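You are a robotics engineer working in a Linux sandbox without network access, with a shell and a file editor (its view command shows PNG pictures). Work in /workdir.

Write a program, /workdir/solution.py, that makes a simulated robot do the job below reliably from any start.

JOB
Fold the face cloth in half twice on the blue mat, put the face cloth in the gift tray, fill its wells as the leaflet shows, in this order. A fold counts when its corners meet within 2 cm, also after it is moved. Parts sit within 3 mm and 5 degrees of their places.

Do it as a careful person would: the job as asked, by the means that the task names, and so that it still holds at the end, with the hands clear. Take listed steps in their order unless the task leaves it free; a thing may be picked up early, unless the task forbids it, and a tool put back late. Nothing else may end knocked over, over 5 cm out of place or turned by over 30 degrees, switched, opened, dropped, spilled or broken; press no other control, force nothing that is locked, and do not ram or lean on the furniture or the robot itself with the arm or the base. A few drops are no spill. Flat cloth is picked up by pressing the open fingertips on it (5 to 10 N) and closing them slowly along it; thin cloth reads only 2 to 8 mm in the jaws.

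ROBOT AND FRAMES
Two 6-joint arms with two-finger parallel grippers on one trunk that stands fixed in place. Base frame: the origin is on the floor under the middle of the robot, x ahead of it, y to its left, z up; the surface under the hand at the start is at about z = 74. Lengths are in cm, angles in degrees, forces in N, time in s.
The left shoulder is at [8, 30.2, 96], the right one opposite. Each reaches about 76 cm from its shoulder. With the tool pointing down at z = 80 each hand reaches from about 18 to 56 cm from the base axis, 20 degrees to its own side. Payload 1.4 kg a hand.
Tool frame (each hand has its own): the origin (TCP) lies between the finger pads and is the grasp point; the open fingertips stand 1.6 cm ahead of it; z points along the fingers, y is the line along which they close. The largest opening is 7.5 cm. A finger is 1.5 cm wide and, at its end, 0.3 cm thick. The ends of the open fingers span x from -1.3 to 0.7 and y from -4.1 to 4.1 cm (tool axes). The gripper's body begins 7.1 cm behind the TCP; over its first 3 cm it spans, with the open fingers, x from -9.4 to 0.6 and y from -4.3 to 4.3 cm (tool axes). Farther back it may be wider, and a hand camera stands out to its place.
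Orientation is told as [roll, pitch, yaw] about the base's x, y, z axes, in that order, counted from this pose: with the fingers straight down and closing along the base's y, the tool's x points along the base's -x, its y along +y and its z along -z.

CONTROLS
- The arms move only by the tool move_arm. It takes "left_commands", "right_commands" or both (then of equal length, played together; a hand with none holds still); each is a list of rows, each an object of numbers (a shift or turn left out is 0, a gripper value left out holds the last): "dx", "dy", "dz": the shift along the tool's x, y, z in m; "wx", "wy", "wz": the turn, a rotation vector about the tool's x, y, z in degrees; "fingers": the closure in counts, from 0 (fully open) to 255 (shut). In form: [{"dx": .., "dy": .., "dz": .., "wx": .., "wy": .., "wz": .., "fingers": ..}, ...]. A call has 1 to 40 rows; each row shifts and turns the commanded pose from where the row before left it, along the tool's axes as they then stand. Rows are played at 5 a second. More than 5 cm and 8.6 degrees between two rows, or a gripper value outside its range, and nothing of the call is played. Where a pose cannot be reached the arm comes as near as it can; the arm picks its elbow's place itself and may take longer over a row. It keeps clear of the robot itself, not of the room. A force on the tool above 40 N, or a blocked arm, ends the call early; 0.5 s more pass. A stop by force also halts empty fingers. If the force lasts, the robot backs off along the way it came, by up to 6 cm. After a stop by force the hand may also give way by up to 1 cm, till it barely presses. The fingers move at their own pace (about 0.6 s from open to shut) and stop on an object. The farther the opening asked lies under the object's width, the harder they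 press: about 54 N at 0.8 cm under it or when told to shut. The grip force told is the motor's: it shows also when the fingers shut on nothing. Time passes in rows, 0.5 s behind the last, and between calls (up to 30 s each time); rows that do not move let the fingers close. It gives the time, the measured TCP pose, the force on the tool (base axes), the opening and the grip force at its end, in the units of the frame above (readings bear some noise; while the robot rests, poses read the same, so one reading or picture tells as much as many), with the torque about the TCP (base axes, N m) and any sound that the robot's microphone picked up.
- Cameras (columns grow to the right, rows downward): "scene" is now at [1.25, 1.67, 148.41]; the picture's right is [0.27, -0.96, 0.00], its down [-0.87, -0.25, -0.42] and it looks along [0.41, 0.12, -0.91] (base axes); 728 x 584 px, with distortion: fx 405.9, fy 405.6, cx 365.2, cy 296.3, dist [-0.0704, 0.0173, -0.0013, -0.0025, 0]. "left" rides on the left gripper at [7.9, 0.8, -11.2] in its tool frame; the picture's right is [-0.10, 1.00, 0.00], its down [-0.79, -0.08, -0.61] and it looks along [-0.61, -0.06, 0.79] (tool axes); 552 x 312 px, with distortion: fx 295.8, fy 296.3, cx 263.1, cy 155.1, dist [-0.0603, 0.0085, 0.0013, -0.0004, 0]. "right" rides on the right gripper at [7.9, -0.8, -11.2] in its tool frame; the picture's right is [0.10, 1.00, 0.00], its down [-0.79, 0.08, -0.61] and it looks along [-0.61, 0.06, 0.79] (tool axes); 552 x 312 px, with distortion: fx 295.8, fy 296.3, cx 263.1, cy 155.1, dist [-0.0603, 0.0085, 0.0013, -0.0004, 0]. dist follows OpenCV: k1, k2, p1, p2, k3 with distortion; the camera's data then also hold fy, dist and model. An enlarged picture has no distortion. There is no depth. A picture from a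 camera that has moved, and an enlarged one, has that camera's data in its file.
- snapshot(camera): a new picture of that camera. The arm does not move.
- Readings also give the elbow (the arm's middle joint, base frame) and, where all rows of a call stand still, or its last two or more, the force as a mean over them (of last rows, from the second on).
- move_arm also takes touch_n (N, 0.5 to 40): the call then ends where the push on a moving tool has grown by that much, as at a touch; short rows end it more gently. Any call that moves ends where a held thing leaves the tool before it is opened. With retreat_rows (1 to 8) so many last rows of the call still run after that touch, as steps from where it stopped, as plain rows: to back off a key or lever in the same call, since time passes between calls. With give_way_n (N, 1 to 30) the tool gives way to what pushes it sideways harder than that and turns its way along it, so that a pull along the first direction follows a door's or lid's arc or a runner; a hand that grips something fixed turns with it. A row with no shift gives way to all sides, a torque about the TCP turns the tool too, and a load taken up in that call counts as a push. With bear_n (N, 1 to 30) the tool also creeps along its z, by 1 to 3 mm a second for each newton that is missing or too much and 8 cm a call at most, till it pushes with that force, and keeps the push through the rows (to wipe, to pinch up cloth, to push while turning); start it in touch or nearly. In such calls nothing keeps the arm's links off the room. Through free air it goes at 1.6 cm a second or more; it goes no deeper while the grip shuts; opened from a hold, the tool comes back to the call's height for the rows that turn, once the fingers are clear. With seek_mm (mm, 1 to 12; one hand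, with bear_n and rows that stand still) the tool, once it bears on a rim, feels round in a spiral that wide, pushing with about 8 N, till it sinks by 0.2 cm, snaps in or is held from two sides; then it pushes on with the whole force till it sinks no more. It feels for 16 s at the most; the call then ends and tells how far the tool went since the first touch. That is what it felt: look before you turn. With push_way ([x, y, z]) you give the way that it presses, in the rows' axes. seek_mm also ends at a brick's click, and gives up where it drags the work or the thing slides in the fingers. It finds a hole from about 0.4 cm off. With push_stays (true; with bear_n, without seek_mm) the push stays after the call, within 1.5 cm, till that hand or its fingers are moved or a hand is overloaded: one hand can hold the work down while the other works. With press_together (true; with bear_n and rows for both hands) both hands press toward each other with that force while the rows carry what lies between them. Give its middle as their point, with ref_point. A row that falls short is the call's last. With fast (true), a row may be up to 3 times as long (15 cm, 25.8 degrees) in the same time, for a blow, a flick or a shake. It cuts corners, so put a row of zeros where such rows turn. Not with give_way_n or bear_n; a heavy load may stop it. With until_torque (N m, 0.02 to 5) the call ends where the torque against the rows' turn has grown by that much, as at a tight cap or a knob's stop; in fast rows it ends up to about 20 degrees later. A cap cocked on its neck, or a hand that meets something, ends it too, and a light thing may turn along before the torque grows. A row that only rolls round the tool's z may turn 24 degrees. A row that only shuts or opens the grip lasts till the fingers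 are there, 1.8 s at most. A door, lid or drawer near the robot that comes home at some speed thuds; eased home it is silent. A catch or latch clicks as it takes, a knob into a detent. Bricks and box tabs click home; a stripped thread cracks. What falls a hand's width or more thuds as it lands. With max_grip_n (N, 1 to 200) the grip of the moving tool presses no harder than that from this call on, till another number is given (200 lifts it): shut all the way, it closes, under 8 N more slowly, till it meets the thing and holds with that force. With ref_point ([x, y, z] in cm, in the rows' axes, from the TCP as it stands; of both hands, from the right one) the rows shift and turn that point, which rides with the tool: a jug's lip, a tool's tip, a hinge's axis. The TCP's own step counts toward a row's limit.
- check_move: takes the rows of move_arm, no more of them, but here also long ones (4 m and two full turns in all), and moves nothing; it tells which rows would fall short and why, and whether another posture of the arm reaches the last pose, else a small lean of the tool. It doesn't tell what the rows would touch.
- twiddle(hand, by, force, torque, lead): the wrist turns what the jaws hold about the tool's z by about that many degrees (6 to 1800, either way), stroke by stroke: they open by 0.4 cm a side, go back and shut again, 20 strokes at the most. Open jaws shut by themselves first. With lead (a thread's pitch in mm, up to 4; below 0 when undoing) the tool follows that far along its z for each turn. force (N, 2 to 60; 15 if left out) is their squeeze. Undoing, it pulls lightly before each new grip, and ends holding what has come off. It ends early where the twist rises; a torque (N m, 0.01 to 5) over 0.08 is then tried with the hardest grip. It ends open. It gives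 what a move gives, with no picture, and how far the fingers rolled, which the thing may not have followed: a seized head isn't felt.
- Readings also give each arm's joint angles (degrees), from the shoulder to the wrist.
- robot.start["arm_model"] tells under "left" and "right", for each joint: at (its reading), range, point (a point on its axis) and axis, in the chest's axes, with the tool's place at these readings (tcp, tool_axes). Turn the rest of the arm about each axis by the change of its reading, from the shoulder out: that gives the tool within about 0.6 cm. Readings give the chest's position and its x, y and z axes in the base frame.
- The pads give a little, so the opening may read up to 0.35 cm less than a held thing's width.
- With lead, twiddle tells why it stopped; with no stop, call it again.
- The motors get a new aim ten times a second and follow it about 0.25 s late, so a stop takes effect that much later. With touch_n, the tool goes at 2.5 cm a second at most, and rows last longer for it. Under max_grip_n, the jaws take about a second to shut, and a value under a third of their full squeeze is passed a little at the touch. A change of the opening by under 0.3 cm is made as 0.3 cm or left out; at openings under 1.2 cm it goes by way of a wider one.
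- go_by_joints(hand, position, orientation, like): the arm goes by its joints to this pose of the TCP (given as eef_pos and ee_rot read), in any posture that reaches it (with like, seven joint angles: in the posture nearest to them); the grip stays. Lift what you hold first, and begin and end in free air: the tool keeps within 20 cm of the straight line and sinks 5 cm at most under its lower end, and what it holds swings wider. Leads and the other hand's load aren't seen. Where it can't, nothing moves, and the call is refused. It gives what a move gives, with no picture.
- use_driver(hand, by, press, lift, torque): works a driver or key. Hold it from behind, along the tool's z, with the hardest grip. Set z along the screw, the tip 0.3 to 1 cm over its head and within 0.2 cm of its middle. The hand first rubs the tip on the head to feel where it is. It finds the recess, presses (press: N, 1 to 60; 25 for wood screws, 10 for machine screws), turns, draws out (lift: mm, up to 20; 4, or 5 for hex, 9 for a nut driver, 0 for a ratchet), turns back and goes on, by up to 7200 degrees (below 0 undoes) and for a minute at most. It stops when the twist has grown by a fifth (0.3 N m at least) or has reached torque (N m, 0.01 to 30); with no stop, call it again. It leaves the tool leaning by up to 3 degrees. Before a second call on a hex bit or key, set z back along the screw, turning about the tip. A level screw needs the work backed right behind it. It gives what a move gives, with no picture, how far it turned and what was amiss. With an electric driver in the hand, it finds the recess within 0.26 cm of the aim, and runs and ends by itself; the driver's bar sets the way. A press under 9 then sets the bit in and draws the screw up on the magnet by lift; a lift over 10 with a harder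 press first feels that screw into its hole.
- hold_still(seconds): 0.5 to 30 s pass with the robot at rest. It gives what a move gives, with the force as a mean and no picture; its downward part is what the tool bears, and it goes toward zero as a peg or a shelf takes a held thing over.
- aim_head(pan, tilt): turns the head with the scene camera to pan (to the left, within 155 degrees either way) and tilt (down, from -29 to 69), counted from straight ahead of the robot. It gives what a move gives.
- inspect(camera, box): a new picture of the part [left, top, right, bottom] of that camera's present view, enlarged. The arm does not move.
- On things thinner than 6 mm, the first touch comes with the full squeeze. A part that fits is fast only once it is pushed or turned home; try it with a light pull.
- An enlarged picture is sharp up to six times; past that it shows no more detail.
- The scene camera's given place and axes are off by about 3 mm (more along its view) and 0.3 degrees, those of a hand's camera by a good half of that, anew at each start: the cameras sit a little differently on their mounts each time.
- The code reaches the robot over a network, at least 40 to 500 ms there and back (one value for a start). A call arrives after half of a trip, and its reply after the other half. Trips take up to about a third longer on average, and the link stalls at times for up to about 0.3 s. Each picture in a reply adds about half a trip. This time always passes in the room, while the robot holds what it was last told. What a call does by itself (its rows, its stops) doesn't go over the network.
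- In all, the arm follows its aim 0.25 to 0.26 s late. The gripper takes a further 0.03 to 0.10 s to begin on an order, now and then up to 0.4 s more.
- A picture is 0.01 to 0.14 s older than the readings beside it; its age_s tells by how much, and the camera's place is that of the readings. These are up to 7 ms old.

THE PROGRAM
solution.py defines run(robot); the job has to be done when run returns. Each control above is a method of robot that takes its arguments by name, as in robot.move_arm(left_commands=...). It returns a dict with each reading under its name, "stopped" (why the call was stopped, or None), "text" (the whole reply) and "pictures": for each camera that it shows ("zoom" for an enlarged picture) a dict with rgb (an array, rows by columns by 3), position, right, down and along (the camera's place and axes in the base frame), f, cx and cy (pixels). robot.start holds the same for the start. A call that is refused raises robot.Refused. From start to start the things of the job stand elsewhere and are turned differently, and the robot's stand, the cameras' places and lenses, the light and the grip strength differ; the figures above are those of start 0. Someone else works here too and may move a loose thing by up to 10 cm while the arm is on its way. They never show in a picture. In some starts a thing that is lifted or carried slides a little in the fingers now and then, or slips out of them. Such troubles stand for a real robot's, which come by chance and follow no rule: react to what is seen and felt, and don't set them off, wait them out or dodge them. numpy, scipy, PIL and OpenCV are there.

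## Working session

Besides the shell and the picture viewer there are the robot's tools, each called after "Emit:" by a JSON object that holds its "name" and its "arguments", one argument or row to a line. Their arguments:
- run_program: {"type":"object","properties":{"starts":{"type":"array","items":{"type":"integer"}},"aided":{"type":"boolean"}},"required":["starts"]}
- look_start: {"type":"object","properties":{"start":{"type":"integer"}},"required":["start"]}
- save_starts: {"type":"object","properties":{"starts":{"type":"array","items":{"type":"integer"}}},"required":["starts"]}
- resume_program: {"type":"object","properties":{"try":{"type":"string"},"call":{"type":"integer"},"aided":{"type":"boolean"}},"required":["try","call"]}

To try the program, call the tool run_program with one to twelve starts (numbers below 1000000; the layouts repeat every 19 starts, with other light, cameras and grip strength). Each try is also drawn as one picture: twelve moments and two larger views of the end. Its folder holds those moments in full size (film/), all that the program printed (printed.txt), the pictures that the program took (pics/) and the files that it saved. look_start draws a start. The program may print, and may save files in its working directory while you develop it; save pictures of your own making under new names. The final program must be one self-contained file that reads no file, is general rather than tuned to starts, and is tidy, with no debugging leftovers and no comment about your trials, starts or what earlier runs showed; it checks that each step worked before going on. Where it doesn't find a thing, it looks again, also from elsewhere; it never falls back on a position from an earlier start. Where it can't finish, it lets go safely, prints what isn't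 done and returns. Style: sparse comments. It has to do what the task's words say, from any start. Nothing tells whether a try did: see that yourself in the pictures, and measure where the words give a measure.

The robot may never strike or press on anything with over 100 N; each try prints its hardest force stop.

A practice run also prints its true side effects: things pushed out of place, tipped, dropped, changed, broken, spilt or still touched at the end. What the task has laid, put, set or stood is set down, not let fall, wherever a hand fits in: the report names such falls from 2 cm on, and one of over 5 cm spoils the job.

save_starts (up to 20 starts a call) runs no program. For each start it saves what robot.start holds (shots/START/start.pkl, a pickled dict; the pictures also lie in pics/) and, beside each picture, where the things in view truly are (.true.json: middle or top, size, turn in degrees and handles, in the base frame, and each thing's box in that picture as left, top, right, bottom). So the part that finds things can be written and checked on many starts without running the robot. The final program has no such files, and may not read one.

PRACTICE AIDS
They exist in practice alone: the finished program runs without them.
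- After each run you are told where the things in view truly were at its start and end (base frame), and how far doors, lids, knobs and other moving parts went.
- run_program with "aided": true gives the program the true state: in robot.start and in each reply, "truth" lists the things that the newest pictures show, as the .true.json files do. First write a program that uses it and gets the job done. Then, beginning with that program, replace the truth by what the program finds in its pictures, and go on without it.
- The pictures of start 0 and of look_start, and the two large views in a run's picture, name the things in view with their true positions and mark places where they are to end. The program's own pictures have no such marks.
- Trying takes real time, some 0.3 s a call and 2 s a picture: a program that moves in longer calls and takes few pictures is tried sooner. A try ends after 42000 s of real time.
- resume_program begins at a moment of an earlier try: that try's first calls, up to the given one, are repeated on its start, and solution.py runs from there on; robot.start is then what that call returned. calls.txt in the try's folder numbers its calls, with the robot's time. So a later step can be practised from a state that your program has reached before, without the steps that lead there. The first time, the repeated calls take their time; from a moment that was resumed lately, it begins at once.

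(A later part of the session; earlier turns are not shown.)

```bash
cd /workdir; cat src/a_geom.py src/c_motion.py src/h_room.py
```

```text
import copy
from contextlib import suppress
from itertools import product

import cv2
import numpy as np
from scipy import ndimage as ndi
from scipy.optimize import least_squares
from scipy.spatial.transform import Rotation

UP = np.array([0.0, 0.0, 1.0])
DOWN_POSE = np.diag([-1.0, 1.0, -1.0])


def unit(v):
    v = np.asarray(v, float)
    return v / np.maximum(np.linalg.norm(v, axis=-1, keepdims=True), 1e-9)


def dist(a, b):
    return np.linalg.norm(np.subtract(a, b), axis=-1)


def dot(a, b):
    return (a * b).sum(-1)


def wrap(angle, period=360.0):
    return (angle + period / 2) % period - period / 2


def heading(v):
    return np.degrees(np.arctan2(v[..., 1], v[..., 0]))


def way(angle):
    a = np.radians(angle)
    return np.stack([np.cos(a), np.sin(a), 0 * a], -1)


def at(xy, z):
    xy = np.asarray(xy, float)
    return np.stack(np.broadcast_arrays(xy[..., 0], xy[..., 1], z), -1)


def grid(*ranges):
    """All combinations of these values, one a row."""
    return np.stack(np.meshgrid(*ranges, indexing='ij'), -1).reshape(-1, len(ranges)).astype(float)


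def apply(R, v):
    return (R @ np.asarray(v, float)[..., None])[..., 0]


def turn(axis, angle):
    return from_rotvec(unit(axis) * np.asarray(angle, float)[..., None])


def from_rotvec(v):
    v = np.radians(v)
    if v.ndim == 1:
        return cv2.Rodrigues(v)[0]
    return Rotation.from_rotvec(v.reshape(-1, 3)).as_matrix().reshape(v.shape + (3,))


def tilt_of(R):
    return np.degrees(np.arccos(np.clip(R[..., 2, 2], -1, 1)))


def to_rotvec(R):
    return np.degrees(Rotation.from_matrix(R).as_rotvec())


def from_rpy(rpy):
    return Rotation.from_euler('xyz', rpy, degrees=True).as_matrix() @ DOWN_POSE


def to_rpy(R):
    return Rotation.from_matrix(R @ DOWN_POSE).as_euler('xyz', degrees=True)


class View:
    """A picture with its camera."""

    def __init__(self, pic):
        self.rgb = pic['rgb']
        self.pos = np.array(pic['position'], float)
        u, _, vt = np.linalg.svd(np.array([pic['right'], pic['down'], pic['along']], float).T)
        self.R = u @ vt
        self.f = np.array([pic['f'], pic.get('fy', pic['f'])], float)
        self.c = np.array([pic['cx'], pic['cy']], float)
        self.dist = np.array(pic.get('dist', np.zeros(5)), float)
        self.h, self.w = self.rgb.shape[:2]

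    def _distort(self, x, y):
        k1, k2, p1, p2, k3 = self.dist
        r2 = np.minimum(x * x + y * y, 2.0)
        k = 1 + r2 * (k1 + r2 * (k2 + r2 * k3))
        return (x * k + 2 * p1 * x * y + p2 * (r2 + 2 * x * x),
                y * k + p1 * (r2 + 2 * y * y) + 2 * p2 * x * y)

    def project(self, points):
        q = (np.asarray(points, float) - self.pos) @ self.R
        z = np.maximum(q[..., 2], 1e-3)
        x, y = q[..., 0] / z, q[..., 1] / z
        return np.stack(self._distort(x, y) if self.dist.any() else (x, y), -1) * self.f + self.c

    def holds(self, points, margin=0):
        px = self.project(points)
        ahead = (np.asarray(points, float) - self.pos) @ self.R[:, 2] > 2
        return ahead & (px >= margin).all(-1) & (px < [self.w - margin, self.h - margin]).all(-1)

    def shifted(self, x):
        """The same picture, with the camera turned by x[:3] and shifted by x[3:]."""
        view = copy.copy(self)
        view.R, view.pos = from_rotvec(x[:3]) @ self.R, self.pos + x[3:]
        return view

    def scaled(self, factor):
        view = copy.copy(self)
        view.w, view.h = round(self.w * factor), round(self.h * factor)
        view.rgb = cv2.resize(self.rgb, (view.w, view.h), interpolation=cv2.INTER_AREA)
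        ratio = np.array([view.w / self.w, view.h / self.h])
        view.f, view.c = self.f * ratio, (self.c + 0.5) * ratio - 0.5
        return view

    def rays(self, px):
        n = (np.asarray(px, float) - self.c) / self.f
        p = n.copy()
        for _ in range(6 if self.dist.any() else 0):
            p += n - np.stack(self._distort(p[..., 0], p[..., 1]), -1)
        return np.concatenate([p, np.ones_like(p[..., :1])], -1) @ self.R.T

    def on_level(self, px, z):
        d = self.rays(px)
        return self.pos + d * ((z - self.pos[2]) / np.minimum(d[..., 2], -1e-3))[..., None]


class Mishap(Exception):
    """A step did not work."""


class Hand:
    """One arm. Its joints read with constant errors, which are learnt from its camera's pictures of the tray."""
    # Joint offsets, turn and shift of the arm's base, turn and shift of the camera's mount.
    FAULT_SPREAD = np.array([0.6, 0.6, 0.7, 2.5, 2.5, 3.0] + [0.3] * 3 + [0.5] * 3 + [0.2] * 6)
    PLAY = np.array([0.25] * 3 + [0.1] * 3)

    def __init__(self, name, start):
        self.name, self.side = name, 1 if name == 'left' else -1
        self.kin = Kinematics(start['arm_model'][name], np.array(start['chest position'], float))
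        self.fault, self.looks, self.load = np.zeros(18), [], None
        self.read(start)
        self.resync()
        self.width = self.opening

    def forget(self):
        self.fault, self.looks = np.zeros(18), []
        self.p, self.R = self.reading
        self.resync()

    def read(self, reply):
        self.reading = np.array(reply[self.name + '_eef_pos'], float), from_rpy(reply[self.name + '_ee_rot'])
        self.opening, self.grip = float(reply[self.name + '_opening']), float(reply[self.name + '_gripper_force'])
        self.p, self.R = self.true(*self.reading, self.fault)

    def resync(self):
        self.order, self.aim = self.reading, (self.p, self.R)

    def true(self, p, R, fault):
        """Where the tool truly is when it is read at this pose."""
        _, points, axes = self.kin.chain(p, R)
        spins = [axis * offset for axis, offset in zip(axes, fault)]
        for point, spin in zip(points[::-1] + [at((40, 0), MAT_Z)], spins[::-1] + [fault[6:9]]):
            Q = from_rotvec(spin)
            p, R = point + apply(Q, p - point), Q @ R
        return p + fault[9:12], R

    def told(self, p, R, rounds=4):
        """The pose to ask for, to get the tool truly to this one."""
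        q, Q = p, R
        for _ in range(rounds):
            a, A = self.true(q, Q, self.fault)
            q, Q = q + p - a, R @ A.swapaxes(-1, -2) @ Q
        return q, Q

    def margin(self, p, R):
        return self.kin.margin(*self.told(p, R, 1))

    def camera(self, mount, reading, fault):
        p, R = self.true(*reading, fault)
        return p + R @ (mount[0] + fault[15:]), R @ from_rotvec(fault[12:15]) @ mount[1]

    def learn(self, view, covariance):
        """Takes in a picture whose camera has been put in its true place."""
        def misses(fault):
            found = [fault / self.FAULT_SPREAD]
            for view, weight in self.looks:
                p, R = self.camera(view.mount, view.reading, fault)
                found.append(weight @ np.r_[to_rotvec(R @ view.R.T), p - view.pos])
            return np.concatenate(found)
        self.looks.append((view, np.linalg.cholesky(np.linalg.inv(covariance + np.diag(self.PLAY ** 2))).T))
        self.fault = least_squares(misses, self.fault, loss='soft_l1', f_scale=2, diff_step=1e-4, max_nfev=8).x
        self.p, self.R = self.true(*self.reading, self.fault)
        self.aim = self.true(*self.order, self.fault)

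    def rows_to(self, order, count, width):
        (start, axes), rows = self.order, []
        whole = to_rotvec(axes.T @ order[1])
        for share in np.arange(1, count + 1) / count:
            p, R = self.order
            q, Q = self.kin.within_reach(start + (order[0] - start) * share, axes @ from_rotvec(whole * share))
            shift, spin = R.T @ (q - p), to_rotvec(R.T @ Q)
            shift, spin = (v * min(1, most / (np.linalg.norm(v) + 1e-9)) for v, most in ((shift, 4.95), (spin, 8.5)))
            rows.append(dict(zip(('dx', 'dy', 'dz', 'wx', 'wy', 'wz'), np.r_[(shift / 100).round(5), spin.round(2)].tolist())))
            if width != self.width:
                rows[-1]['fingers'] = counts(self.width + (width - self.width) * share)
            self.order = p + R @ shift, R @ from_rotvec(spin)
        self.width = width
        return rows


def counts(width):
    return int(round(255 * (1 - np.clip(width, 0, 7.5) / 7.5)))


class Body:
    """The robot's calls, in true poses."""

    def __init__(self, robot):
        self.robot = robot
        self.hands = self.left, self.right = Hand('left', robot.start), Hand('right', robot.start)

    def note(self, reply):
        for hand in self.hands:
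            if hand.name + '_eef_pos' in reply:
                hand.read(reply)
        return reply

    def play(self, rows, may_stop=False, **options):
        for first in range(0, max(map(len, rows.values())), 40):
            commands = {hand.name + '_commands': some[first:first + 40] for hand, some in rows.items()}
            try:
                reply = self.note(self.robot.move_arm(**commands, **options))
            except self.robot.Refused as refusal:
                reply = {'stopped': 'a move was refused: %s' % refusal}
            stop = reply['stopped'] or next((key for key in reply if 'out of reach' in key), None)
            if stop or 'bear_n' in options:
                for hand in rows:
                    hand.resync()
            if stop and not may_stop:
                raise Mishap(stop)
            if stop:
                return stop

    def move(self, paths, step=4.3, spin=7.5, **options):
        """Straight lines through {hand: [(place, axes), ...]}, the hands in step; a third entry is the opening."""
        rows = {hand: [] for hand in paths}
        for goals in zip(*paths.values()):
            orders = [hand.told(np.asarray(goal[0], float), goal[1]) for hand, goal in zip(paths, goals)]
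            count = max(max(dist(p, hand.order[0]) / step, np.linalg.norm(to_rotvec(hand.order[1].T @ R)) / spin)
                        for hand, (p, R) in zip(paths, orders))
            for hand, goal, order in zip(paths, goals, orders):
                rows[hand] += hand.rows_to(order, max(1, int(np.ceil(count))), goal[2] if len(goal) > 2 else hand.width)
                hand.aim = np.asarray(goal[0], float), goal[1]
        return self.play(rows, **options)

    def go(self, hand, p, R=None, **options):
        return self.move({hand: [(p, hand.aim[1] if R is None else R)]}, **options)

    def stay(self, hand, count, **options):
        return self.play({hand: [{'dx': 0.0}] * count}, **options)

    def hold_still(self, seconds):
        self.note(self.robot.hold_still(seconds=seconds))

    def jaws(self, hands, width, **options):
        for hand in hands:
            hand.width = width
        return self.play({hand: [{'fingers': counts(width)}] for hand in hands}, **options)

    def settle(self, hands, within=0.12, rounds=3):
        """Makes up for what the soft joints leave the tools short of their aims."""
        aims = {hand: [hand.aim] for hand in hands}
        for _ in range(rounds):
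            if all(dist(hand.p, hand.aim[0]) < within for hand in hands):
                break
            for hand in hands:
                hand.resync()
            self.move(aims)

    def snap(self, hand=None):
        camera = hand.name if hand else 'scene'
        view = View(self.note(self.robot.snapshot(camera=camera))['pictures'][camera])
        if hand:
            p, R = view.reading = hand.reading
            view.mount = R.T @ (view.pos - p), R.T @ view.R
            view.pos, view.R = hand.camera(view.mount, view.reading, hand.fault)
        return view

    def zoom(self, view, points, pad=6):
        px = view.project(np.reshape(points, (-1, 3)))
        lo = np.clip(px.min(0) - pad, 0, [view.w - 20, view.h - 20])
        hi = np.clip(px.max(0) + pad, lo + 19, [view.w - 1, view.h - 1])
        box = [int(lo[0]), int(lo[1]), int(hi[0]), int(hi[1])]
        return View(self.note(self.robot.inspect(camera='scene', box=box))['pictures']['zoom'])


FINGERTIP = np.array([-0.1, 0.0, 1.6])
CAMERA = np.array([7.9, 0.0, -11.2])
# Along a finger: z, the least and the greatest x, and the thickness.
FINGER = np.array([[-7.2, -9.0, 0.7, 2.6], [-4.3, -7.0, 0.7, 2.6], [-1.2, -2.6, 0.5, 0.8], [1.65, -0.6, 0.35, 0.35]])


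def finger_solids(opening):
    """The two fingers and the gripper's body in tool axes, each as the corners of a convex solid."""
    finger = np.vstack([grid((low, high), (opening / 2, opening / 2 + thick), [z]) for z, low, high, thick in FINGER])
    return [finger, finger * [1, -1, 1], grid((-9.4, 0.8), (-4.4, 4.4), (-6.3, -8.0))]


def finger_points(opening):
    levels = np.array([1.65, 0.8, 0, -1.2, -2.3, -3.3, -4.3, -5.7, -7.2])
    slices = zip(levels, *(np.interp(levels, FINGER[:, 0], FINGER[:, k]) for k in (1, 2, 3)))
    finger = np.vstack([grid(np.linspace(low, high, 2 + int((high - low) / 1.6)), (opening / 2, opening / 2 + thick), [z])
                        for z, low, high, thick in slices])
    return np.vstack([finger, finger * [1, -1, 1]])


def hand_balls():
    """The rest of the hand as rows of x, y, z and radius."""
    body = grid(np.linspace(-8.2, -0.6, 5), np.linspace(-3.1, 3.1, 4), [-8.3], [1.6])
    return np.vstack([body, [[-4.4, 0, -12.5, 5.0], [-4.4, 0, -16.6, 4.5], [4.0, 0, -12.5, 2.0], [8.0, 0, -11.8, 2.4]]])


def outline_round(points):
    flat = np.asarray(points, np.float32)[:, :2].copy()
    return cv2.approxPolyDP(cv2.convexHull(flat), 0.08, True)[:, 0].astype(float)


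class Room:
    """What stands on and round the table, as upright prisms."""
    BALLS = hand_balls()

    def __init__(self):
        self.prisms = {}
        self.put('stand', [at(rectangle((20, 42), (-3.5, 0)), 89.5)])

    def put(self, name, solids):
        self.prisms[name] = [(outline_round(solid), solid[:, 2].max()) for solid in solids]

    def gap(self, points, radii=0.0, but=(), far=4.0):
        """How far, up to far, each set of points or balls is from the nearest thing."""
        gaps, radii = np.full(points.shape[:-1], far), np.broadcast_to(radii, points.shape[:-1])
        for name, prisms in self.prisms.items():
            for outline, top in prisms if name not in but else ():
                reach = (radii + far)[..., None]
                near = ((points < at(outline.max(0), top) + reach) & (points > at(outline.min(0), 0) - reach)).all(-1)
                apart = np.maximum(outside_by(outline, points[near]), points[near][:, 2] - top) - radii[near]
                gaps[near] = np.minimum(gaps[near], apart)
        return gaps.min(-1)

    def clearance(self, hand, p, R, opening, but=(), load=None):
        """The gap between the arm, with the tool at each of these poses, and the things."""
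        def placed(points):
            return points @ R.swapaxes(-1, -2) + p[..., None, :]
        _, _, elbow, knuckle, _, _ = hand.kin.chain(p, R)[1]
        arm = np.stack([knuckle, 0.75 * knuckle + 0.25 * elbow, 0.5 * (knuckle + elbow)], -2)
        balls = np.concatenate([placed(self.BALLS[:, :3]), arm], -2)
        radii = np.r_[self.BALLS[:, 3], 5.0, 4.5, 4.5]
        fingers = finger_points(opening)
        gaps = [self.gap(balls, radii, but) - 0.4, self.gap(placed(fingers), 0.0, but),
                (balls[..., 2] - radii).min(-1) - MAT_Z - 0.4, placed(fingers[fingers[:, 2] < -3])[..., 2].min(-1) - MAT_Z]
        return np.min(gaps + ([] if load is None else [self.gap(placed(load), 0.0, but), placed(load)[..., 2].min(-1) - MAT_Z]), 0)

    def ease(self, hand, p, R, opening, but=(), load=None):
        """The lesser of that gap and the room left in the joints, at six degrees to the cm."""
        ease = np.atleast_1d(hand.margin(p, R) / 6)
        p, R, fit = p.reshape(-1, 3), R.reshape(-1, 3, 3), ease.reshape(-1)
        reached = np.nonzero(fit > 0)[0]
        for some in np.array_split(reached, 1 + len(reached) // 500) if len(reached) else ():
            fit[some] = np.minimum(fit[some], self.clearance(hand, p[some], R[some], opening, but, load))
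        return fit.reshape(ease.shape)
```

```bash
cd /workdir; cat src/i_worker.py src/g_clothsee.py src/e_colour.py src/z_run.py
```

```text
class Worker(Body):
    """The robot at the table: what it has seen there, and its ways between the things."""
    PARKED = {'left': (102, 33, 99, 0, 0, 0), 'right': (-35, 24, 98, 0, 0, 0)}
    GAZES = ((24, 58), (50, 62), (-8, 62))

    def __init__(self, robot):
        super().__init__(robot)
        self.room = Room()
        self.gaze = self.view = self.mat = self.mat_front = self.mat_area = self.back = None
        self.tray = self.board = self.ground = None
        self.goods, self.found, self.packed, self.cloth_packed = make_goods(), {}, [], False

    def raised(self, hand, pose, z):
        """That pose, lifted to at least z and drawn in as far as the arm needs for it."""
        polar = hand.kin.polar(*pose)
        if polar[2] >= z:
            return pose
        x = grid(np.arange(0, 12, 1.5), np.arange(0, 31, 10))
        x = x[np.argsort(x[:, 0] + x[:, 1] / 5)]
        polar[2] = z
        p, R = hand.kin.pose(polar - x[:, :1] * [0, 1, 0, 0, 0, 0] - x[:, 1:] * [0, 0, 0, 0, 0, 1])
        best = np.minimum(hand.margin(p, R), 2.5).argmax()
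        return p[best], R[best]

    def route(self, hand, p, R):
        """The way up, and the way round and down to this pose, just high enough to clear everything."""
        hand.resync()
        load, enough = (None, 1.5) if hand.load is None else (hand.load.points, 1.1)
        for z in np.arange(MAT_Z + 3, MAT_Z + 27, 1.5 if load is None else 0.6):
            start, goal = self.raised(hand, hand.aim, z), self.raised(hand, (p, R), z)
            gaps = self.room.clearance(hand, *hand.kin.arc(start, goal, 48), hand.opening, (), load)
            if gaps.min() > enough or gaps.min() > min(gaps[0], gaps[-1]) - 0.2 and z > MAT_Z + 12:
                break
        count = 1 + int(max(dist(start[0], goal[0]) / 6, np.linalg.norm(to_rotvec(start[1].T @ goal[1])) / 22,
                            abs(hand.kin.polar(*start)[3] - hand.kin.polar(*goal)[3]) / 22))
        return [start] * (start is not hand.aim), list(zip(*hand.kin.arc(start, goal, count))) + [(p, R)] * int(goal[0][2] > p[2] + 0.01)

    def travel(self, hand, p, R):
        up, onward = self.route(hand, p, R)
        if up:
            self.move({hand: up})
            self.settle([hand], 0.4, 1)
        self.move({hand: onward}, step=4.3 if hand.load is None else 3.1)

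    def parked(self, hand):
        return dist(hand.p, hand.kin.pose(self.PARKED[hand.name])[0]) < 3

    def park(self, *hands):
        paths = {hand: sum(self.route(hand, *hand.kin.pose(self.PARKED[hand.name])), [])
                 for hand in hands or self.hands if not self.parked(hand)}
        if paths:
            length = max(map(len, paths.values()))
            self.move({hand: path + path[-1:] * (length - len(path)) for hand, path in paths.items()})

    def turn_head(self, gaze):
        if gaze != self.gaze:
            self.robot.aim_head(pan=gaze[0], tilt=gaze[1])
            self.gaze, self.view = gaze, self.snap()

    def find_mat(self):
        self.turn_head(self.GAZES[0])
        self.mat = mat_colour(self.view, cover(self.view, [at(rectangle((18, 35), (42, 20)), MAT_Z)]))
        blue = colour_shares(self.view, self.mat)['mat']
        strip = grid(np.arange(20.5, 40, 0.25), np.arange(-5, 45, 1.0), [MAT_Z]).reshape(-1, 50, 3)
        rows = sample(blue, self.view.project(strip)).mean(1)
        self.mat_front = strip[np.argmax(rows > 0.6 * rows.max()), 0, 0]
        patches = ndi.label(ndi.binary_opening(blue > 0.5, iterations=2))[0]
        largest = patches == 1 + np.bincount(patches.ravel(), minlength=2)[1:].argmax()
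        self.mat_area = outline_round(self.view.on_level(np.argwhere(largest)[::7, ::-1], MAT_Z))

    def spot_wooden(self, kind, known, hiding=()):
        """The tray or the board, where it was known to be or anywhere in view; None if it is not made out."""
        for guess, enough in [(copy.copy(known), 0.6)] * (known is not None) + [(None, 0.5)]:
            thing = guess or search_wooden(self.snap(), kind)
            view = self.zoom(self.view, thing.box(), 10)
            if fit_wooden(view, thing, (10, 6, 4, 3, 2), self.arms_in(view) | cover(view, hiding)) > enough:
                return thing

    def find_wooden(self, kind, known):
        for gaze in self.GAZES:
            self.turn_head(gaze)
            thing = self.spot_wooden(kind, known)
            if thing:
                break
        self.turn_head(self.GAZES[0])
        if not thing:
            raise Mishap('the %s is not to be seen' % kind.__name__.lower())
        return thing

    def find_tray(self):
        self.note_tray(self.find_wooden(Tray, self.tray))

    def tray_moved(self, hiding=()):
        """Looks, as far as the arms and these solids let it be seen, whether the tray is still in its place."""
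        tray = self.spot_wooden(Tray, self.tray, hiding)
        if tray and dist(tray.box(), self.tray.box()).max() > 0.7:
            self.hold_still(2)
            self.note_tray(self.spot_wooden(Tray, tray, hiding) or tray)
            return True
        return False

    def note_tray(self, tray):
        self.tray = tray
        self.room.put('tray', tray.solids())
        self.room.put('cloth', self.cloth_solid())
        for name in self.packed:
            self.place(self.seated(self.found[name].good))
        self.back = max(59.0, tray.box()[:, 0].max() + 2)
        self.room.put('leaflet', [at(rectangle((15, 45), (self.back + 15 + step / 3, 10)), MAT_Z + step + 6) for step in range(0, 25, 6)])

    def cloth_solid(self):
        return [self.tray.world(grid((-14.7, 1.7), (-8.2, 8.2), (0.5, 4.0)))] * self.cloth_packed

    def seated(self, good):
        return Found(good, self.tray.well(good.name) + UP * good.size[2] / 2, turn(UP, self.tray.pose[2] + 90))

    def place(self, found):
        self.found[found.good.name] = found
        self.room.put(found.good.name, [found.solid()])

    def others(self, good):
        return [found.solid() for found in self.found.values() if found.good is not good]

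    def sight(self, view, near, hiding=(), floor=0.0):
        return Sight(view, self.mat, near, self.arms_in(view) | cover(view, hiding), floor)

    def follow_goods(self):
        """Fits the loose goods anew where they were, and forgets those that have gone."""
        known = [found for name, found in self.found.items() if name not in self.packed]
        if known:
            points = np.vstack([found.solid() for found in known])
            sight = self.sight(self.zoom(self.view, points, 12), points.mean(0))
        for before in known:
            found = refit(sight, before, self.ground, (0.3, 0.3, 3, 3, 3), (0.2, 0.15, 0.1, 0.08, 0.08))
            self.place(found)
            if found.score < max(0.7, 0.8 * before.score):
                del self.found[found.good.name], self.room.prisms[found.good.name]

    def seek_goods(self):
        """Searches the mat, part by part, for the goods whose places are not known."""
        best = {}
        for gaze, y in product(self.GAZES, (52, 14, -22)):
            lost = [good for good in self.goods if good.name not in self.found]
            if not lost:
                break
            self.turn_head(gaze)
            area = rectangle((23, 26), (37, y))
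            view = self.zoom(self.view, [at(area, MAT_Z), at(area, MAT_Z + 6)])
            sight = self.sight(view, at((37, y), MAT_Z), self.others(None))
            for good in lost:
                options = [best.get(good), seek_good(sight, good, self.ground, area)]
                best[good] = found = max(filter(None, options), key=lambda one: one.score, default=None)
                if found and found.score > (1.03 if y > 0 else 0.75):
                    self.place(found)
        self.turn_head(self.GAZES[0])

    def survey(self):
        self.find_tray()
        self.board = self.find_wooden(Board, self.board)
        self.room.put('board', [self.board.box()])
        self.ground = Ground(self.board, self.tray, self.cloth_packed)
        self.follow_goods()
        self.seek_goods()

    def fingers_in(self, view, hand):
        return cover(view, [solid @ hand.R.T + hand.p for solid in finger_solids(hand.opening)], 4)

    def arms_in(self, view):
        """A mask of the arms in a picture of the scene camera."""
        cube, solids = grid((-1, 1), (-1, 1), (-1, 1)), []
        for hand in self.hands:
            joints = hand.kin.chain(hand.p, hand.R)[1][1:5]
            solids += [np.vstack([a + 4.5 * cube, b + 4.5 * cube]) for a, b in zip(joints, joints[1:])]
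            parts = finger_solids(hand.opening) + [CAMERA + 2 * cube, hand.kin.wrist + UP * 3 + 4.5 * cube]
            parts += [] if hand.load is None else [hand.load.points]
            solids += [part @ hand.R.T + hand.p for part in parts]
        return cover(view, solids, 2)

    def view_tray(self, hand):
        """Looks at the tray with the wrist turned three ways, and more if a look fails."""
        x = grid(np.arange(-180, 180, 15), np.arange(-10, 41, 10), (-20, 0, 20), (22, 26, 30, 34), (2, 8))
        R = grip_axes(*x[:, :3].T)
        gaze = R @ unit([-0.55, 0, 0.84])
        p = self.tray.world(x[:, 4:] * [1, 0, 0]) - gaze * x[:, 3:4] - R @ CAMERA
        fit = np.nonzero((p[:, 2] > MAT_Z + 9) & (self.room.ease(hand, p, R, 7.5) > 1.9))[0]
        roll = hand.kin.chain(p[fit], R[fit])[0][:, 5]
        cost = x[fit, 3] / 8 + 3 * gaze[fit, 2] + abs(x[fit, 2]) / 60 - x[fit, 4] / 12
        for tried, wanted in enumerate((-70, 0, 70, 35, -35)):
            if len(hand.looks) >= 3 or tried - len(hand.looks) > 1 or not len(fit):
                break
            best = fit[np.argmin(cost + abs(roll - wanted) / 20)]
            self.travel(hand, p[best], R[best])
            view = self.snap(hand)
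            placed = place_camera(view, self.tray, self.fingers_in(view, hand), (6.0, 2.0) if len(hand.looks) < 2 else (2.0, 0.7))
            if placed:
                hand.learn(view.shifted(placed[0]), placed[1])
        self.park(hand)

    def calibrate(self, hand):
        """Learns an arm's errors; looks taken while the tray was moved are thrown away."""
        for _ in range(3):
            before = self.tray.box()
            self.view_tray(hand)
            self.find_tray()
            if dist(before, self.tray.box()).max() < 0.4 and len(hand.looks) > 1:
                return
            hand.forget()
        raise Mishap('the %s camera does not make out the tray' % hand.name)

    def get_ready(self):
        self.park()
        self.find_mat()
        self.survey()
        for hand in self.hands:
            self.calibrate(hand)


CLOTH_SIDE = 27.6
CLOTH_TOP = MAT_Z + 0.6


def cloth_and_mat(view, mat):
    """For each pixel, how likely it shows cloth, and the mat; in deep shade the two differ by hue alone."""
    shares = colour_shares(view, mat)
    rgb = cv2.GaussianBlur(view.rgb, (0, 0), 1.2) + 4.0
    warmth = np.log(rgb[..., 0] / rgb[..., 1] * mat[1] / mat[0])
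    shade = rgb[..., 1] < 0.75 * exposed_like(view, mat)[1]
    cloth = shares['cream'] + shares['purple'] + shares['white'] + 0.5 * shares['wood']
    return np.maximum(cloth, shade & (warmth > 0.16)), np.maximum(shares['mat'], shade & (warmth < 0.07))


def cloth_mask(view, mat, area, on_wood):
    """The largest patch of cloth within that area of the picture."""
    cloth = sum(map(colour_shares(view, mat).get, ('cream', 'purple', 'white'))) if on_wood else cloth_and_mat(view, mat)[0]
    mask = ndi.binary_opening((cloth > 0.4) & (area > 0)).astype(np.uint8)
    slit = cv2.getStructuringElement(cv2.MORPH_ELLIPSE, (1 + 2 * int(0.7 * view.f[0] / (view.pos[2] - MAT_Z)),) * 2)
    patches, count = ndi.label(cv2.morphologyEx(mask, cv2.MORPH_CLOSE, slit))
    if not count:
        return np.zeros_like(area)
    best = 1 + ndi.sum(cloth, patches, np.arange(1, count + 1)).argmax()
    return ndi.binary_fill_holes(patches == best).astype(np.uint8)


def outline_of(view, mask, levels=(CLOTH_TOP,), gap=0.2):
    """The outline, anticlockwise and evenly spaced, of a slab that fills the mask on each of these levels."""
    rows, cols = np.nonzero(mask[::4, ::4])
    if len(rows) < 20:
        return np.zeros((0, 2))
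    seen = view.on_level(4 * np.c_[cols, rows], levels[0])[:, :2]
    cell, low = 0.08, seen.min(0) - 2
    x, y = np.meshgrid(*(np.arange(a, min(b, a + 60), cell) for a, b in zip(low, seen.max(0) + 2)))
    plan = np.min([sample(mask * 255, view.project(at(np.dstack([x, y]), z))) for z in levels], 0)
    contours = cv2.findContours((plan > 127).astype(np.uint8), cv2.RETR_EXTERNAL, cv2.CHAIN_APPROX_NONE)[0]
    if not contours or max(map(len, contours)) < 60:
        return np.zeros((0, 2))
    points = ndi.gaussian_filter1d(low + cell * max(contours, key=len)[:, 0], 1, axis=0, mode='wrap')
    if cv2.contourArea(points.astype(np.float32), True) < 0:
        points = points[::-1]
    run = np.r_[0, np.cumsum(np.linalg.norm(np.diff(points, axis=0), axis=1))]
    return np.stack([np.interp(np.arange(0, run[-1], gap), run, c) for c in points.T], -1)


def edge_offsets(view, cloth, mat, ends, out, z, span=3.0):
    """How far out from the line between these ends the cloth meets the mat, at each end; None where too little shows."""
    runs, steps = np.linspace(0.03, 0.97, 48), np.arange(-span, span, 0.05)
    px = view.project(at(ends[0] + runs[:, None, None] * (ends[1] - ends[0]) + steps[:, None] * out[:2], z))
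    inside, outside = (ndi.uniform_filter1d(sample(share.astype(np.float32), px), 12, axis=1) for share in (cloth, mat))
    score = np.minimum(inside[:, :-16], outside[:, 16:]) + 0.2 * (inside[:, :-16] - inside[:, 16:] - abs(inside[:, 8:-8] - 0.5))
    seen = score.max(1) > 0.65
    runs, offsets = runs[seen], steps[8:-8][score.argmax(1)][seen]
    if len(runs) < 12 or np.ptp(runs) < 0.4:
        return None
    return least_squares(lambda x: x[0] + (x[1] - x[0]) * runs - offsets, [np.median(offsets)] * 2, loss='cauchy', f_scale=0.15).x


def fit_line(points):
    """A point on the best line, its direction (as the points run), and the points' scatter."""
    mean = points.mean(0)
    _, s, vt = np.linalg.svd(points - mean, full_matrices=False)
    return mean, vt[0] * np.sign(vt[0] @ (points[-1] - points[0])), s[1] / np.sqrt(len(points))


def crossing(one, other):
    return one[0] + one[1] * np.linalg.lstsq(np.c_[one[1], -other[1]], other[0] - one[0], rcond=None)[0][0]


class Corner:
    """A corner of an outline: its place, the headings of its two sides, and how far it is from a crisp right angle."""

    def __init__(self, outline, i, reach=17):
        ring = np.roll(outline, -i, 0)
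        ahead, behind = fit_line(ring[2:reach]), fit_line(ring[-2:-reach:-1])
        self.p, self.run = crossing(ahead, behind), 0.2 * i
        self.ahead, self.behind = heading(ahead[1]), heading(behind[1])
        self.angle = (self.behind - self.ahead) % 360
        self.blunt = np.linalg.norm(ring[np.arange(-4, 5)] - self.p, axis=1).min()
        self.flaw = abs(self.angle - 88) / 30 + self.blunt / 0.3 + (ahead[2] + behind[2]) / 0.15


def corners_of(outline):
    if len(outline) < 60:
        return []
    before, after = outline - np.roll(outline, 8, 0), np.roll(outline, -8, 0) - outline
    bend = np.degrees(np.arctan2(before[:, 0] * after[:, 1] - before[:, 1] * after[:, 0], (before * after).sum(1)))
    peaks = np.nonzero((bend > 45) & (bend == ndi.maximum_filter1d(bend, 13, mode='wrap')))[0]
    return sorted((Corner(outline, i) for i in peaks), key=lambda c: c.flaw)


def quad_of(outline, ahead):
    """The near right, far right, far left and near left corners of a nearly square-cornered outline, or None."""
    if len(outline) < 100:
        return None
    ahead += wrap(cv2.minAreaRect(outline.astype(np.float32))[2] - ahead, 90)
    sides = []
    for out in ahead + np.array([-90, 0, 90, 180]):
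        depth, across = outline @ way(out)[:2], outline @ way(out + 90)[:2]
        middle = abs(across - (across.max() + across.min()) / 2) < 0.38 * np.ptp(across)
        side = middle & (depth > (depth.max() + depth.min()) / 2)
        if side.sum() < 10:
            return None
        sides.append(fit_line(outline[side]))
    if max(side[2] for side in sides) > 0.8:
        return None
    return np.array([crossing(sides[k - 1], sides[k]) for k in range(4)])


# Colours as log ratios to the mat's, with the range of their shading and the tolerance of their hue.
PALETTE = {
    'mat': ((0.0, 0.0, 0.0), (-0.7, 0.15), 0.06),
    'cream': ((0.74, 0.5, 0.24), (-0.75, 0.1), 0.06),
    'white': ((0.85, 0.66, 0.47), (-0.2, 0.3), 0.05),
    'wood': ((0.66, 0.3, -0.1), (-0.3, 0.15), 0.07),
    'brown': ((0.3, -0.12, -0.6), (-0.8, 0.2), 0.08),
    'amber': ((0.3, -0.7, -1.7), (-0.6, 0.3), 0.25),
    'cyan': ((0.2, 0.5, 0.5), (-0.9, 0.25), 0.09),
    'purple': ((0.55, 0.1, 0.35), (-1.0, 0.2), 0.1),
    'black': ((-0.5, -0.66, -0.8), (-1.0, 0.3), 0.1),
}
COLOURS = list(PALETTE)


def mat_colour(view, area):
    """The colour of the bluest large part of that area of the picture."""
    px = cv2.blur(view.rgb, (5, 5))[area > 0].astype(float)
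    blue = np.log((px[:, 2] + 10) / (px[:, 0] + 10))
    lo, hi = np.percentile(blue, (70, 92))
    return np.median(px[(blue >= lo) & (blue <= hi)], 0)


def exposed_like(view, mat):
    """The mat's colour at this picture's exposure."""
    px = cv2.blur(view.rgb, (5, 5))[::3, ::3].reshape(-1, 3).astype(float) + 1
    gain = px[:, 0] / mat[0]
    off = np.abs(np.log(px / np.minimum(gain[:, None] * mat + 1, 256))).max(1)
    same = (off < 0.07) & (px[:, 0] < 240) & (px[:, 0] > 30)
    return mat * np.percentile(gain[same], 60) if same.mean() > 0.02 else mat * 125 / mat[0]


def colour_shares(view, mat):
    """For each pixel, how likely each colour of the palette is."""
    levels = np.log(np.arange(48) * 255 / 47 + 8).astype(np.float32)
    table = np.stack(np.meshgrid(levels, levels, levels, indexing='ij'), -1).reshape(-1, 3)
    mat, likely = exposed_like(view, mat), []
    for ratio, (dark, light), tolerance in PALETTE.values():
        cost = np.inf
        for shade in np.linspace(dark, light, 7):
            d = table - np.log(np.minimum(mat * np.exp(np.add(ratio, shade)), 255) + 8).astype(np.float32)
            level = d.mean(1)
            cost = np.minimum(cost, (((d - level[:, None]) ** 2).sum(1)) / tolerance ** 2 + (level / 0.15) ** 2)
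        likely.append((1 + cost / 4) ** -3)
    likely = np.stack(likely, -1)
    likely /= 0.5 * (likely.max(1) + likely.sum(1))[:, None] + 0.004
    index = np.round(cv2.GaussianBlur(view.rgb, (0, 0), 0.8) * (47 / 255)).astype(int) @ [48 * 48, 48, 1]
    return dict(zip(COLOURS, np.moveaxis(likely[index], -1, 0).copy()))


def run(robot):
    worker = Worker(robot)
    folder, packer = Folder(worker), Packer(worker)
    try:
        worker.get_ready()
        folder.fold_and_pack()
        packer.fill_wells()
        print('The cloth is folded and in the tray, and the wells are filled.')
    except (Mishap, robot.Refused) as mishap:
        left = ['first fold', 'second fold', 'cloth into the tray'][folder.done:]
        left += ['%s into its well' % good.name for good in worker.goods if good.name not in worker.packed]
        print('Stopped, as %s. Not done: %s.' % (mishap, ', '.join(left)))
        for tidy in (packer.put_away, packer.back_off):
            with suppress(Mishap, robot.Refused):
                tidy()
```

```bash
cd /workdir; cat src/k_pack.py
```

```text
PAD = np.array([-0.3, 0.0, 0.9])
YAWS = np.arange(0.0, 360.0, 15.0)


def turns_left(R):
    """By how many quarter turns a good with these axes is from standing upright."""
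    return int(round(1 - R[2, 2]))


class Grip:
    """The fingers on a good that lies level with these axes; p and R are the good's pose in the tool's axes."""

    def __init__(self, good, axes, yaw, lean):
        self.good, self.yaw, self.lean = good, yaw, lean
        self.R = grip_axes(yaw, lean).T @ axes
        self.p = PAD - self.R[:, 2] * good.handle * (turns_left(axes) < 2)
        self.width = good.extent(self.R[1])
        self.opening = min(self.width + 1.8, 7.5)
        self.cost = abs(lean - 10) / 100 + self.width / 20

    @property
    def points(self):
        return self.good.corners @ self.R.T + self.p

    def tool(self, p, R):
        """The tool's pose when the good has this one."""
        R = R @ self.R.T
        return p - R @ self.p, R

    def leans(self):
        """The leans at which the good can be set down, each with its axes there at no yaw."""
        leans = [lean for lean in self.lean + np.array([0, -90, 90]) if abs(lean) < 65]
        return [(lean, self.good.levelled(grip_axes(0, lean) @ self.R)) for lean in leans]


def grips_on(good, axes):
    upright = abs(axes[2, 2]) > 0.9
    yaws = YAWS if good.round and upright else heading(axes[:, 0 if upright else 2]) + 90 * np.arange(4)
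    grips = [Grip(good, axes, yaw, lean) for yaw in yaws for lean in (range(-20, 41, 10) if upright else range(-45, 51, 5))]
    return [grip for grip in grips if grip.width < 6.8 and (good.name != 'brush' or abs(grip.R[1, 2]) < 0.5 or not upright)]


class Planner:
    """Chooses a good's next move: into its well, or to a spot on the mat from which it gets nearer to that."""
    ENOUGH = 0.25

    def __init__(self, worker, good):
        self.worker, self.room, self.good, self.known = worker, worker.room, good, {}
        spots = at(grid(np.arange(max(26, worker.mat_front + 6), 49, 3.0), np.arange(-12, 46, 3.0)), MAT_Z)
        gaps = self.room.gap(spots[:, None], but=[good.name], far=9.0)
        costs = dist(spots[:, :2], (34, 8)) / 40 - gaps / 6
        chosen = np.argsort(costs)[:36]
        chosen = chosen[gaps[chosen] > min(5.5, gaps.max() - 0.5)]
        self.spots, self.costs = spots[chosen], (costs[chosen] - costs.min()) / 2

    def ease(self, hand, p, R, opening, back):
        return np.minimum(*(self.room.ease(hand, q, R, opening, [self.good.name]) for q in (p, p + back))).clip(max=1.0)

    def at_pick(self, hand, grips, found):
        p, R = map(np.array, zip(*(grip.tool(found.p, found.R) for grip in grips)))
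        ease = np.zeros(len(grips))
        for opening in {grip.opening for grip in grips}:
            some = np.array([grip.opening == opening for grip in grips])
            ease[some] = self.ease(hand, p[some] + UP * 0.2, R[some], opening, -Packer.HOVER * R[some, :, 2])
        return ease - abs(R[:, 2, 1]) / 2

    def on_mat(self, hand, grip, lean, axes):
        """For each spot and yaw of the tool, how well the good is set down or picked up there."""
        height = self.good.extent(axes[2]) / 2 - (grip_axes(0, lean) @ grip.p)[2]
        key = hand, lean, round(height, 1)
            p, R = np.repeat(self.spots + UP * height, len(YAWS), 0), np.tile(grip_axes(YAWS, lean), (len(self.spots), 1, 1))
            self.known[key] = self.ease(hand, p + UP * 0.2, R, 7.0, -Packer.HOVER * R[..., 2]).reshape(-1, len(YAWS))

    def at_well(self, hand, grip):
        """How well the good goes into its well in this grip, and its best axes there."""
        seat, axes = self.worker.seated(self.good), grip.leans()[0][1]
        yaws = YAWS if self.good.round else heading(seat.R[:, 0]) - heading(axes[:, 0]) + np.array([0, 180])
        key = hand, grip.lean, grip.width, self.good.round or round(yaws[0]) % 360
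            p, R = grip.tool(seat.p, turn(UP, yaws) @ axes)
            ease = np.minimum(self.ease(hand, p + UP * 0.7, R, grip.width + 0.8, 3.5 * UP) + 0.3, hand.margin(p, R) / 8)
            self.known[key] = ease.clip(max=1.0) + np.minimum(hand.margin(p, R), 40) / 400 - 0.1
        return self.known[key].max(), turn(UP, yaws[self.known[key].argmax()]) @ axes

    def onward(self, axes):
        """For each spot and each turn of the good there, how well its next step forward can be done."""
        key = tuple((axes[:, 2] if self.good.round else axes.ravel()).round().astype(int))
            best = np.full((len(self.spots), len(YAWS)), -1.0)
            for hand, grip in product(self.worker.hands, grips_on(self.good, axes)):
                goals = [self.on_mat(hand, grip, *down).max() for down in grip.leans() if turns_left(down[1]) < turns_left(axes)]
                goal = self.at_well(hand, grip)[0] if turns_left(axes) == 0 else max(goals, default=0)
                if goal > 0:
                    here = np.roll(self.on_mat(hand, grip, grip.lean, axes), -round(grip.yaw / 15), 1)
                    best = np.maximum(best, np.minimum(here, goal) - grip.cost / 2)
            self.known[key] = best

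    def moves(self, hand, grip, pick, direct):
        """Where the good can go in this grip: value, fit, hand, grip, place and axes; no place means its well."""
        turns = turns_left(grip.leans()[0][1])
        if direct and turns == 0:
            ease, axes = self.at_well(hand, grip)
            fit = min(pick, ease)
            yield fit + 0.1 * (pick + ease) + 3 * (fit > 2 * self.ENOUGH) - grip.cost, fit, hand, grip, None, axes
        for lean, axes in grip.leans():
            if turns_left(axes) <= turns:
                fit = np.minimum(pick, self.on_mat(hand, grip, lean, axes))
                value = fit + np.minimum(self.onward(axes), 0.8) - self.costs[:, None] - abs(wrap(YAWS - grip.yaw)) / 900 - grip.cost - 1
                value += (fit > self.ENOUGH) * (turns - turns_left(axes)) * 1.5
                i, j = np.unravel_index(value.argmax(), value.shape)
                yield value[i, j], fit[i, j], hand, grip, self.spots[i] + UP * self.good.extent(axes[2]) / 2, turn(UP, YAWS[j]) @ axes

    def choose(self, moves):
        moves = [move for move in moves if move[1] > 0.05]
        if not moves:
            raise Mishap('the %s is out of reach' % self.good.name)
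        self.best = max(moves, key=lambda move: move[0])
        return self.best[2:]

    def plan(self, found):
        level = self.good.levelled(found.R)
        grips, flat = grips_on(self.good, level), tilt_of(found.R @ level.T) < 6
        return self.choose(move for hand in self.worker.hands for grip, pick in zip(grips, self.at_pick(hand, grips, found))
                           if pick > 0 for move in self.moves(hand, grip, pick, flat))


class Packer:
    """Takes the goods to their wells."""
    HOVER, SQUEEZE = 6.0, 30
    ASIDE = {'left': (15, 30, 88.5), 'right': (-25, 30, 88.5)}
    DEPTH = Tray.FOAM - Tray.FLOOR
    FEELERS = ((0, 0), (0.25, 0), (0.25, 180), (0.25, 90), (0.25, -90), (0.5, 0), (0.5, 180))
    FINE = (0.2, 0.15, 0.12, 0.1, 0.08, 0.06, 0.06, 0.05)

    def __init__(self, worker):
        self.worker, self.room = worker, worker.room

    def pick(self, hand, grip, found):
        w = self.worker
        p, R = grip.tool(found.p, found.R)
        w.jaws([hand], grip.opening)
        w.travel(hand, p - R[:, 2] * self.HOVER, R)
        seen = found
        for back, reach, blurs in ((3.5, 0.5, (0.35, 0.3)), (1.8, 0.2, ())):
            view, before = w.snap(hand), seen
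            sight = Sight(view, w.mat, found.p, w.fingers_in(view, hand))
            seen = free_fit(sight, before, np.eye(3), np.array([reach, reach, 0.05, 1, 1, 2]), blurs + self.FINE)
            self.note('pick', hand, view, seen, before)
            if seen.score < 0.5 or dist(seen.p, before.p) > 3 * reach:
                raise Mishap('the %s is not where it was' % found.good.name)
            p = grip.tool(seen.p, found.R)[0]
            w.go(hand, p - R[:, 2] * back, R, step=2)
            w.settle([hand], 0.15, 1)
        w.go(hand, p, step=1)
        w.settle([hand], 0.15, 2)
        w.jaws([hand], 0, max_grip_n=self.SQUEEZE)
        if abs(hand.opening + 0.1 - grip.width) > 0.5:
            raise Mishap('the fingers did not close on the %s' % found.good.name)
        grip.p = grip.p + hand.R.T @ (p - hand.p) * [1, 0, 1]
        hand.load = grip
        del self.room.prisms[found.good.name]

    def note(self, *a):
        pass

    def feel(self, hand, view):
        """Finds how the good sits in the fingers."""
        w, grip = self.worker, hand.load
        held = Found(grip.good, hand.p + hand.R @ grip.p, hand.R @ grip.R)
        sight = Sight(view, w.mat, held.p, w.fingers_in(view, hand))
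        seen = free_fit(sight, held, hand.R, np.array([0.15, 0.08, 0.25, 0.2, 0.4, 0.3]), self.FINE)
        slid = free_fit(sight, held, hand.R, np.array([0.5, 0.1, 0.6, 0.5, 8, 0.7]), (0.35, 0.3) + self.FINE)
        seen = slid if slid.score > seen.score + 0.08 else seen
        self.note('feel', hand, view, seen, held)
        grip.p, grip.R = hand.R.T @ (seen.p - hand.p), hand.R.T @ seen.R
        return seen

    def bear(self, hand, force, rows, **options):
        self.worker.stay(hand, rows, bear_n=force, push_way=(hand.R.T @ -UP).tolist(), **options)

    def release(self, hand, spare):
        w, width = self.worker, hand.load.width
        w.jaws([hand], min(width + spare, 7.5))
        hand.load = None
        hand.resync()
        w.go(hand, hand.p - unit(hand.R[:, 2] - UP) * self.HOVER, step=2)

    def set_down(self, hand, p, R):
        w, grip = self.worker, hand.load
        w.travel(hand, *grip.tool(p + UP * 1.5, R))
        self.feel(hand, w.snap(hand))
        w.go(hand, *grip.tool(p + UP * 0.4, R), step=1)
        w.settle([hand], 0.2, 1)
        self.bear(hand, 4, 6)
        found = Found(grip.good, at(hand.p + hand.R @ grip.p, p[2]), R)
        self.release(hand, 1.8)
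        w.place(found)

    def sight_well(self, hand, R):
        """Brings the good over its well; gives the tool's pose with the good seated, as the hand's camera sees both."""
        w, grip = self.worker, hand.load
        seat, drift = w.seated(grip.good).p, np.zeros(6)
        w.travel(hand, *grip.tool(seat + UP * (self.DEPTH + 2.8), R))
        for prior, height in (((0.6, 0.4), 1.4), ((0.25, 0.15), 0.6)):
            view = w.snap(hand)
            held = self.feel(hand, view)
            hidden = cover(view.shifted(drift), w.others(grip.good) + w.cloth_solid(), 4)
            hidden |= w.fingers_in(view, hand) | cover(view, [held.solid()], 2)
            placed = place_camera(view.shifted(drift), w.tray, hidden, prior)
            if placed is None:
                raise Mishap('the tray is not where it was')
            drift = drift + placed[0]
            back = from_rotvec(-drift[:3])
            goal = Found(grip.good, view.pos + back @ (seat - view.pos - drift[3:]), back @ R)
            self.note('well', hand, view, goal, held)
            p, axes = grip.tool(goal.p, goal.R)
            self.lower(hand, p + UP * (self.DEPTH + height), axes)
        return p, axes

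    def lower(self, hand, p, R):
        """The joints' friction acts alike only on the way down, so each correction comes from above."""
        hand.resync()
        self.worker.move({hand: [(p + UP * 0.7, R), (p, R)]}, step=0.5)

    def try_well(self, hand, p, R):
        """Lets the good down at this pose of the tool; whether it went in."""
        for _ in range(4):
            if dist(hand.p[:2], p[:2]) < 0.08 and hand.p[2] > p[2] + self.DEPTH + 0.2:
                break
            self.lower(hand, p + UP * (self.DEPTH + 0.6), R)
        self.bear(hand, 5, 8)
        return hand.p[2] < p[2] + 0.6 * self.DEPTH

    def insert(self, hand, R):
        w, good = self.worker, hand.load.good
        p, R = self.sight_well(hand, R)
        ahead = heading(-R[:, 0])
        if not any(self.try_well(hand, p + way(ahead + angle) * shift, R) for shift, angle in self.FEELERS):
            raise Mishap('the %s did not go into its well' % good.name)
        self.release(hand, 0.8)

    def check_seated(self, good):
        """Looks whether the good stands in its well; if not, it counts as loose again."""
        w, seat = self.worker, self.worker.seated(good)
        nearer = [solid for solid in w.others(good) if dist(solid.mean(0), w.view.pos) < dist(seat.p, w.view.pos)]
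        sight = w.sight(w.zoom(w.view, seat.solid(), 12), seat.p, nearer + w.cloth_solid(), MAT_Z + Tray.FOAM)
        inside = free_fit(sight, seat, seat.R, np.array([0.1, 0.1, 0.03, 0.5, 0.5, 1.5]), self.FINE)
        amiss = free_fit(sight, seat, seat.R, np.array([0.5, 0.5, 0.5, 8, 8, 8]), (0.35, 0.3) + self.FINE)
        self.note('seat', None, sight.view, inside, amiss)
        w.packed = [name for name in w.packed if name != good.name]
        if inside.score < max(0.7, amiss.score - 0.15):
            w.found.pop(good.name, None)
            raise Mishap('the %s does not sit in its well' % good.name)
        w.packed.append(good.name)
        w.place(seat)

    def step(self, good, direct):
        """Makes the good's next move."""
        w = self.worker
        hand = next((hand for hand in w.hands if hand.load), None)
        if hand:
            w.tray_moved()
            planner = Planner(w, good)
            _, _, p, R = planner.choose(planner.moves(hand, hand.load, 1.0, direct))
        else:
            w.survey()
            if good.name not in w.found:
                raise Mishap('the %s is not to be seen' % good.name)
            found = w.found[good.name]
            found = refit(w.sight(w.zoom(w.view, found.solid(), 12), found.p), found, w.ground, (0.2, 0.2, 3, 6, 6), self.FINE)
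            hand, grip, p, R = Planner(w, good).plan(found)
            self.pick(hand, grip, found)
        if p is not None:
            self.set_down(hand, p, R)
            return w.park(hand)
        self.insert(hand, R)
        w.park(hand)
        w.find_tray()
        self.check_seated(good)

    def back_off(self):
        """Gets the hands out of the way after a mishap; a good that is still held goes aside, out of the tray's sight line."""
        w = self.worker
        for hand in w.hands:
            hand.resync()
            if hand.load and hand.opening > hand.load.width - 0.6:
                w.go(hand, hand.p + UP * 3)
                w.travel(hand, *hand.kin.pose(np.r_[self.ASIDE[hand.name], hand.kin.polar(hand.p, hand.R)[3:]]))
            elif not w.parked(hand):
                hand.load = None
                w.jaws([hand], min(7.5, hand.opening + 1.5), may_stop=True)
                w.go(hand, hand.p - unit(hand.R[:, 2] - UP) * self.HOVER, step=2, may_stop=True)
                w.park(hand)

    def pack(self, good):
        mishaps = 0
        while good.name not in self.worker.packed and mishaps < 9:
            try:
                for _ in range(5):
                    self.step(good, mishaps % 3 < 2)
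                    if good.name in self.worker.packed:
                        return
            except Mishap as mishap:
                print('%s; trying again' % mishap)
                self.back_off()
            mishaps += 1
        raise Mishap('the %s could not be got into its well' % good.name)

    def fill_wells(self):
        """Packs the goods in order, and looks at them all once more at the end."""
        w = self.worker
        for _ in range(3):
            for good in w.goods:
                if good.name not in w.packed:
                    self.pack(good)
            for good in w.goods[:-1]:
                with suppress(Mishap):
                    self.check_seated(good)
            if len(w.packed) == len(w.goods):
                return
        raise Mishap('the goods do not stay in their wells')

    def put_away(self):
        """Sets a good that is still held down on the mat."""
        for hand in self.worker.hands:
            if hand.load:
                planner = Planner(self.worker, hand.load.good)
                self.set_down(hand, *planner.choose(planner.moves(hand, hand.load, 1.0, False))[2:])
```

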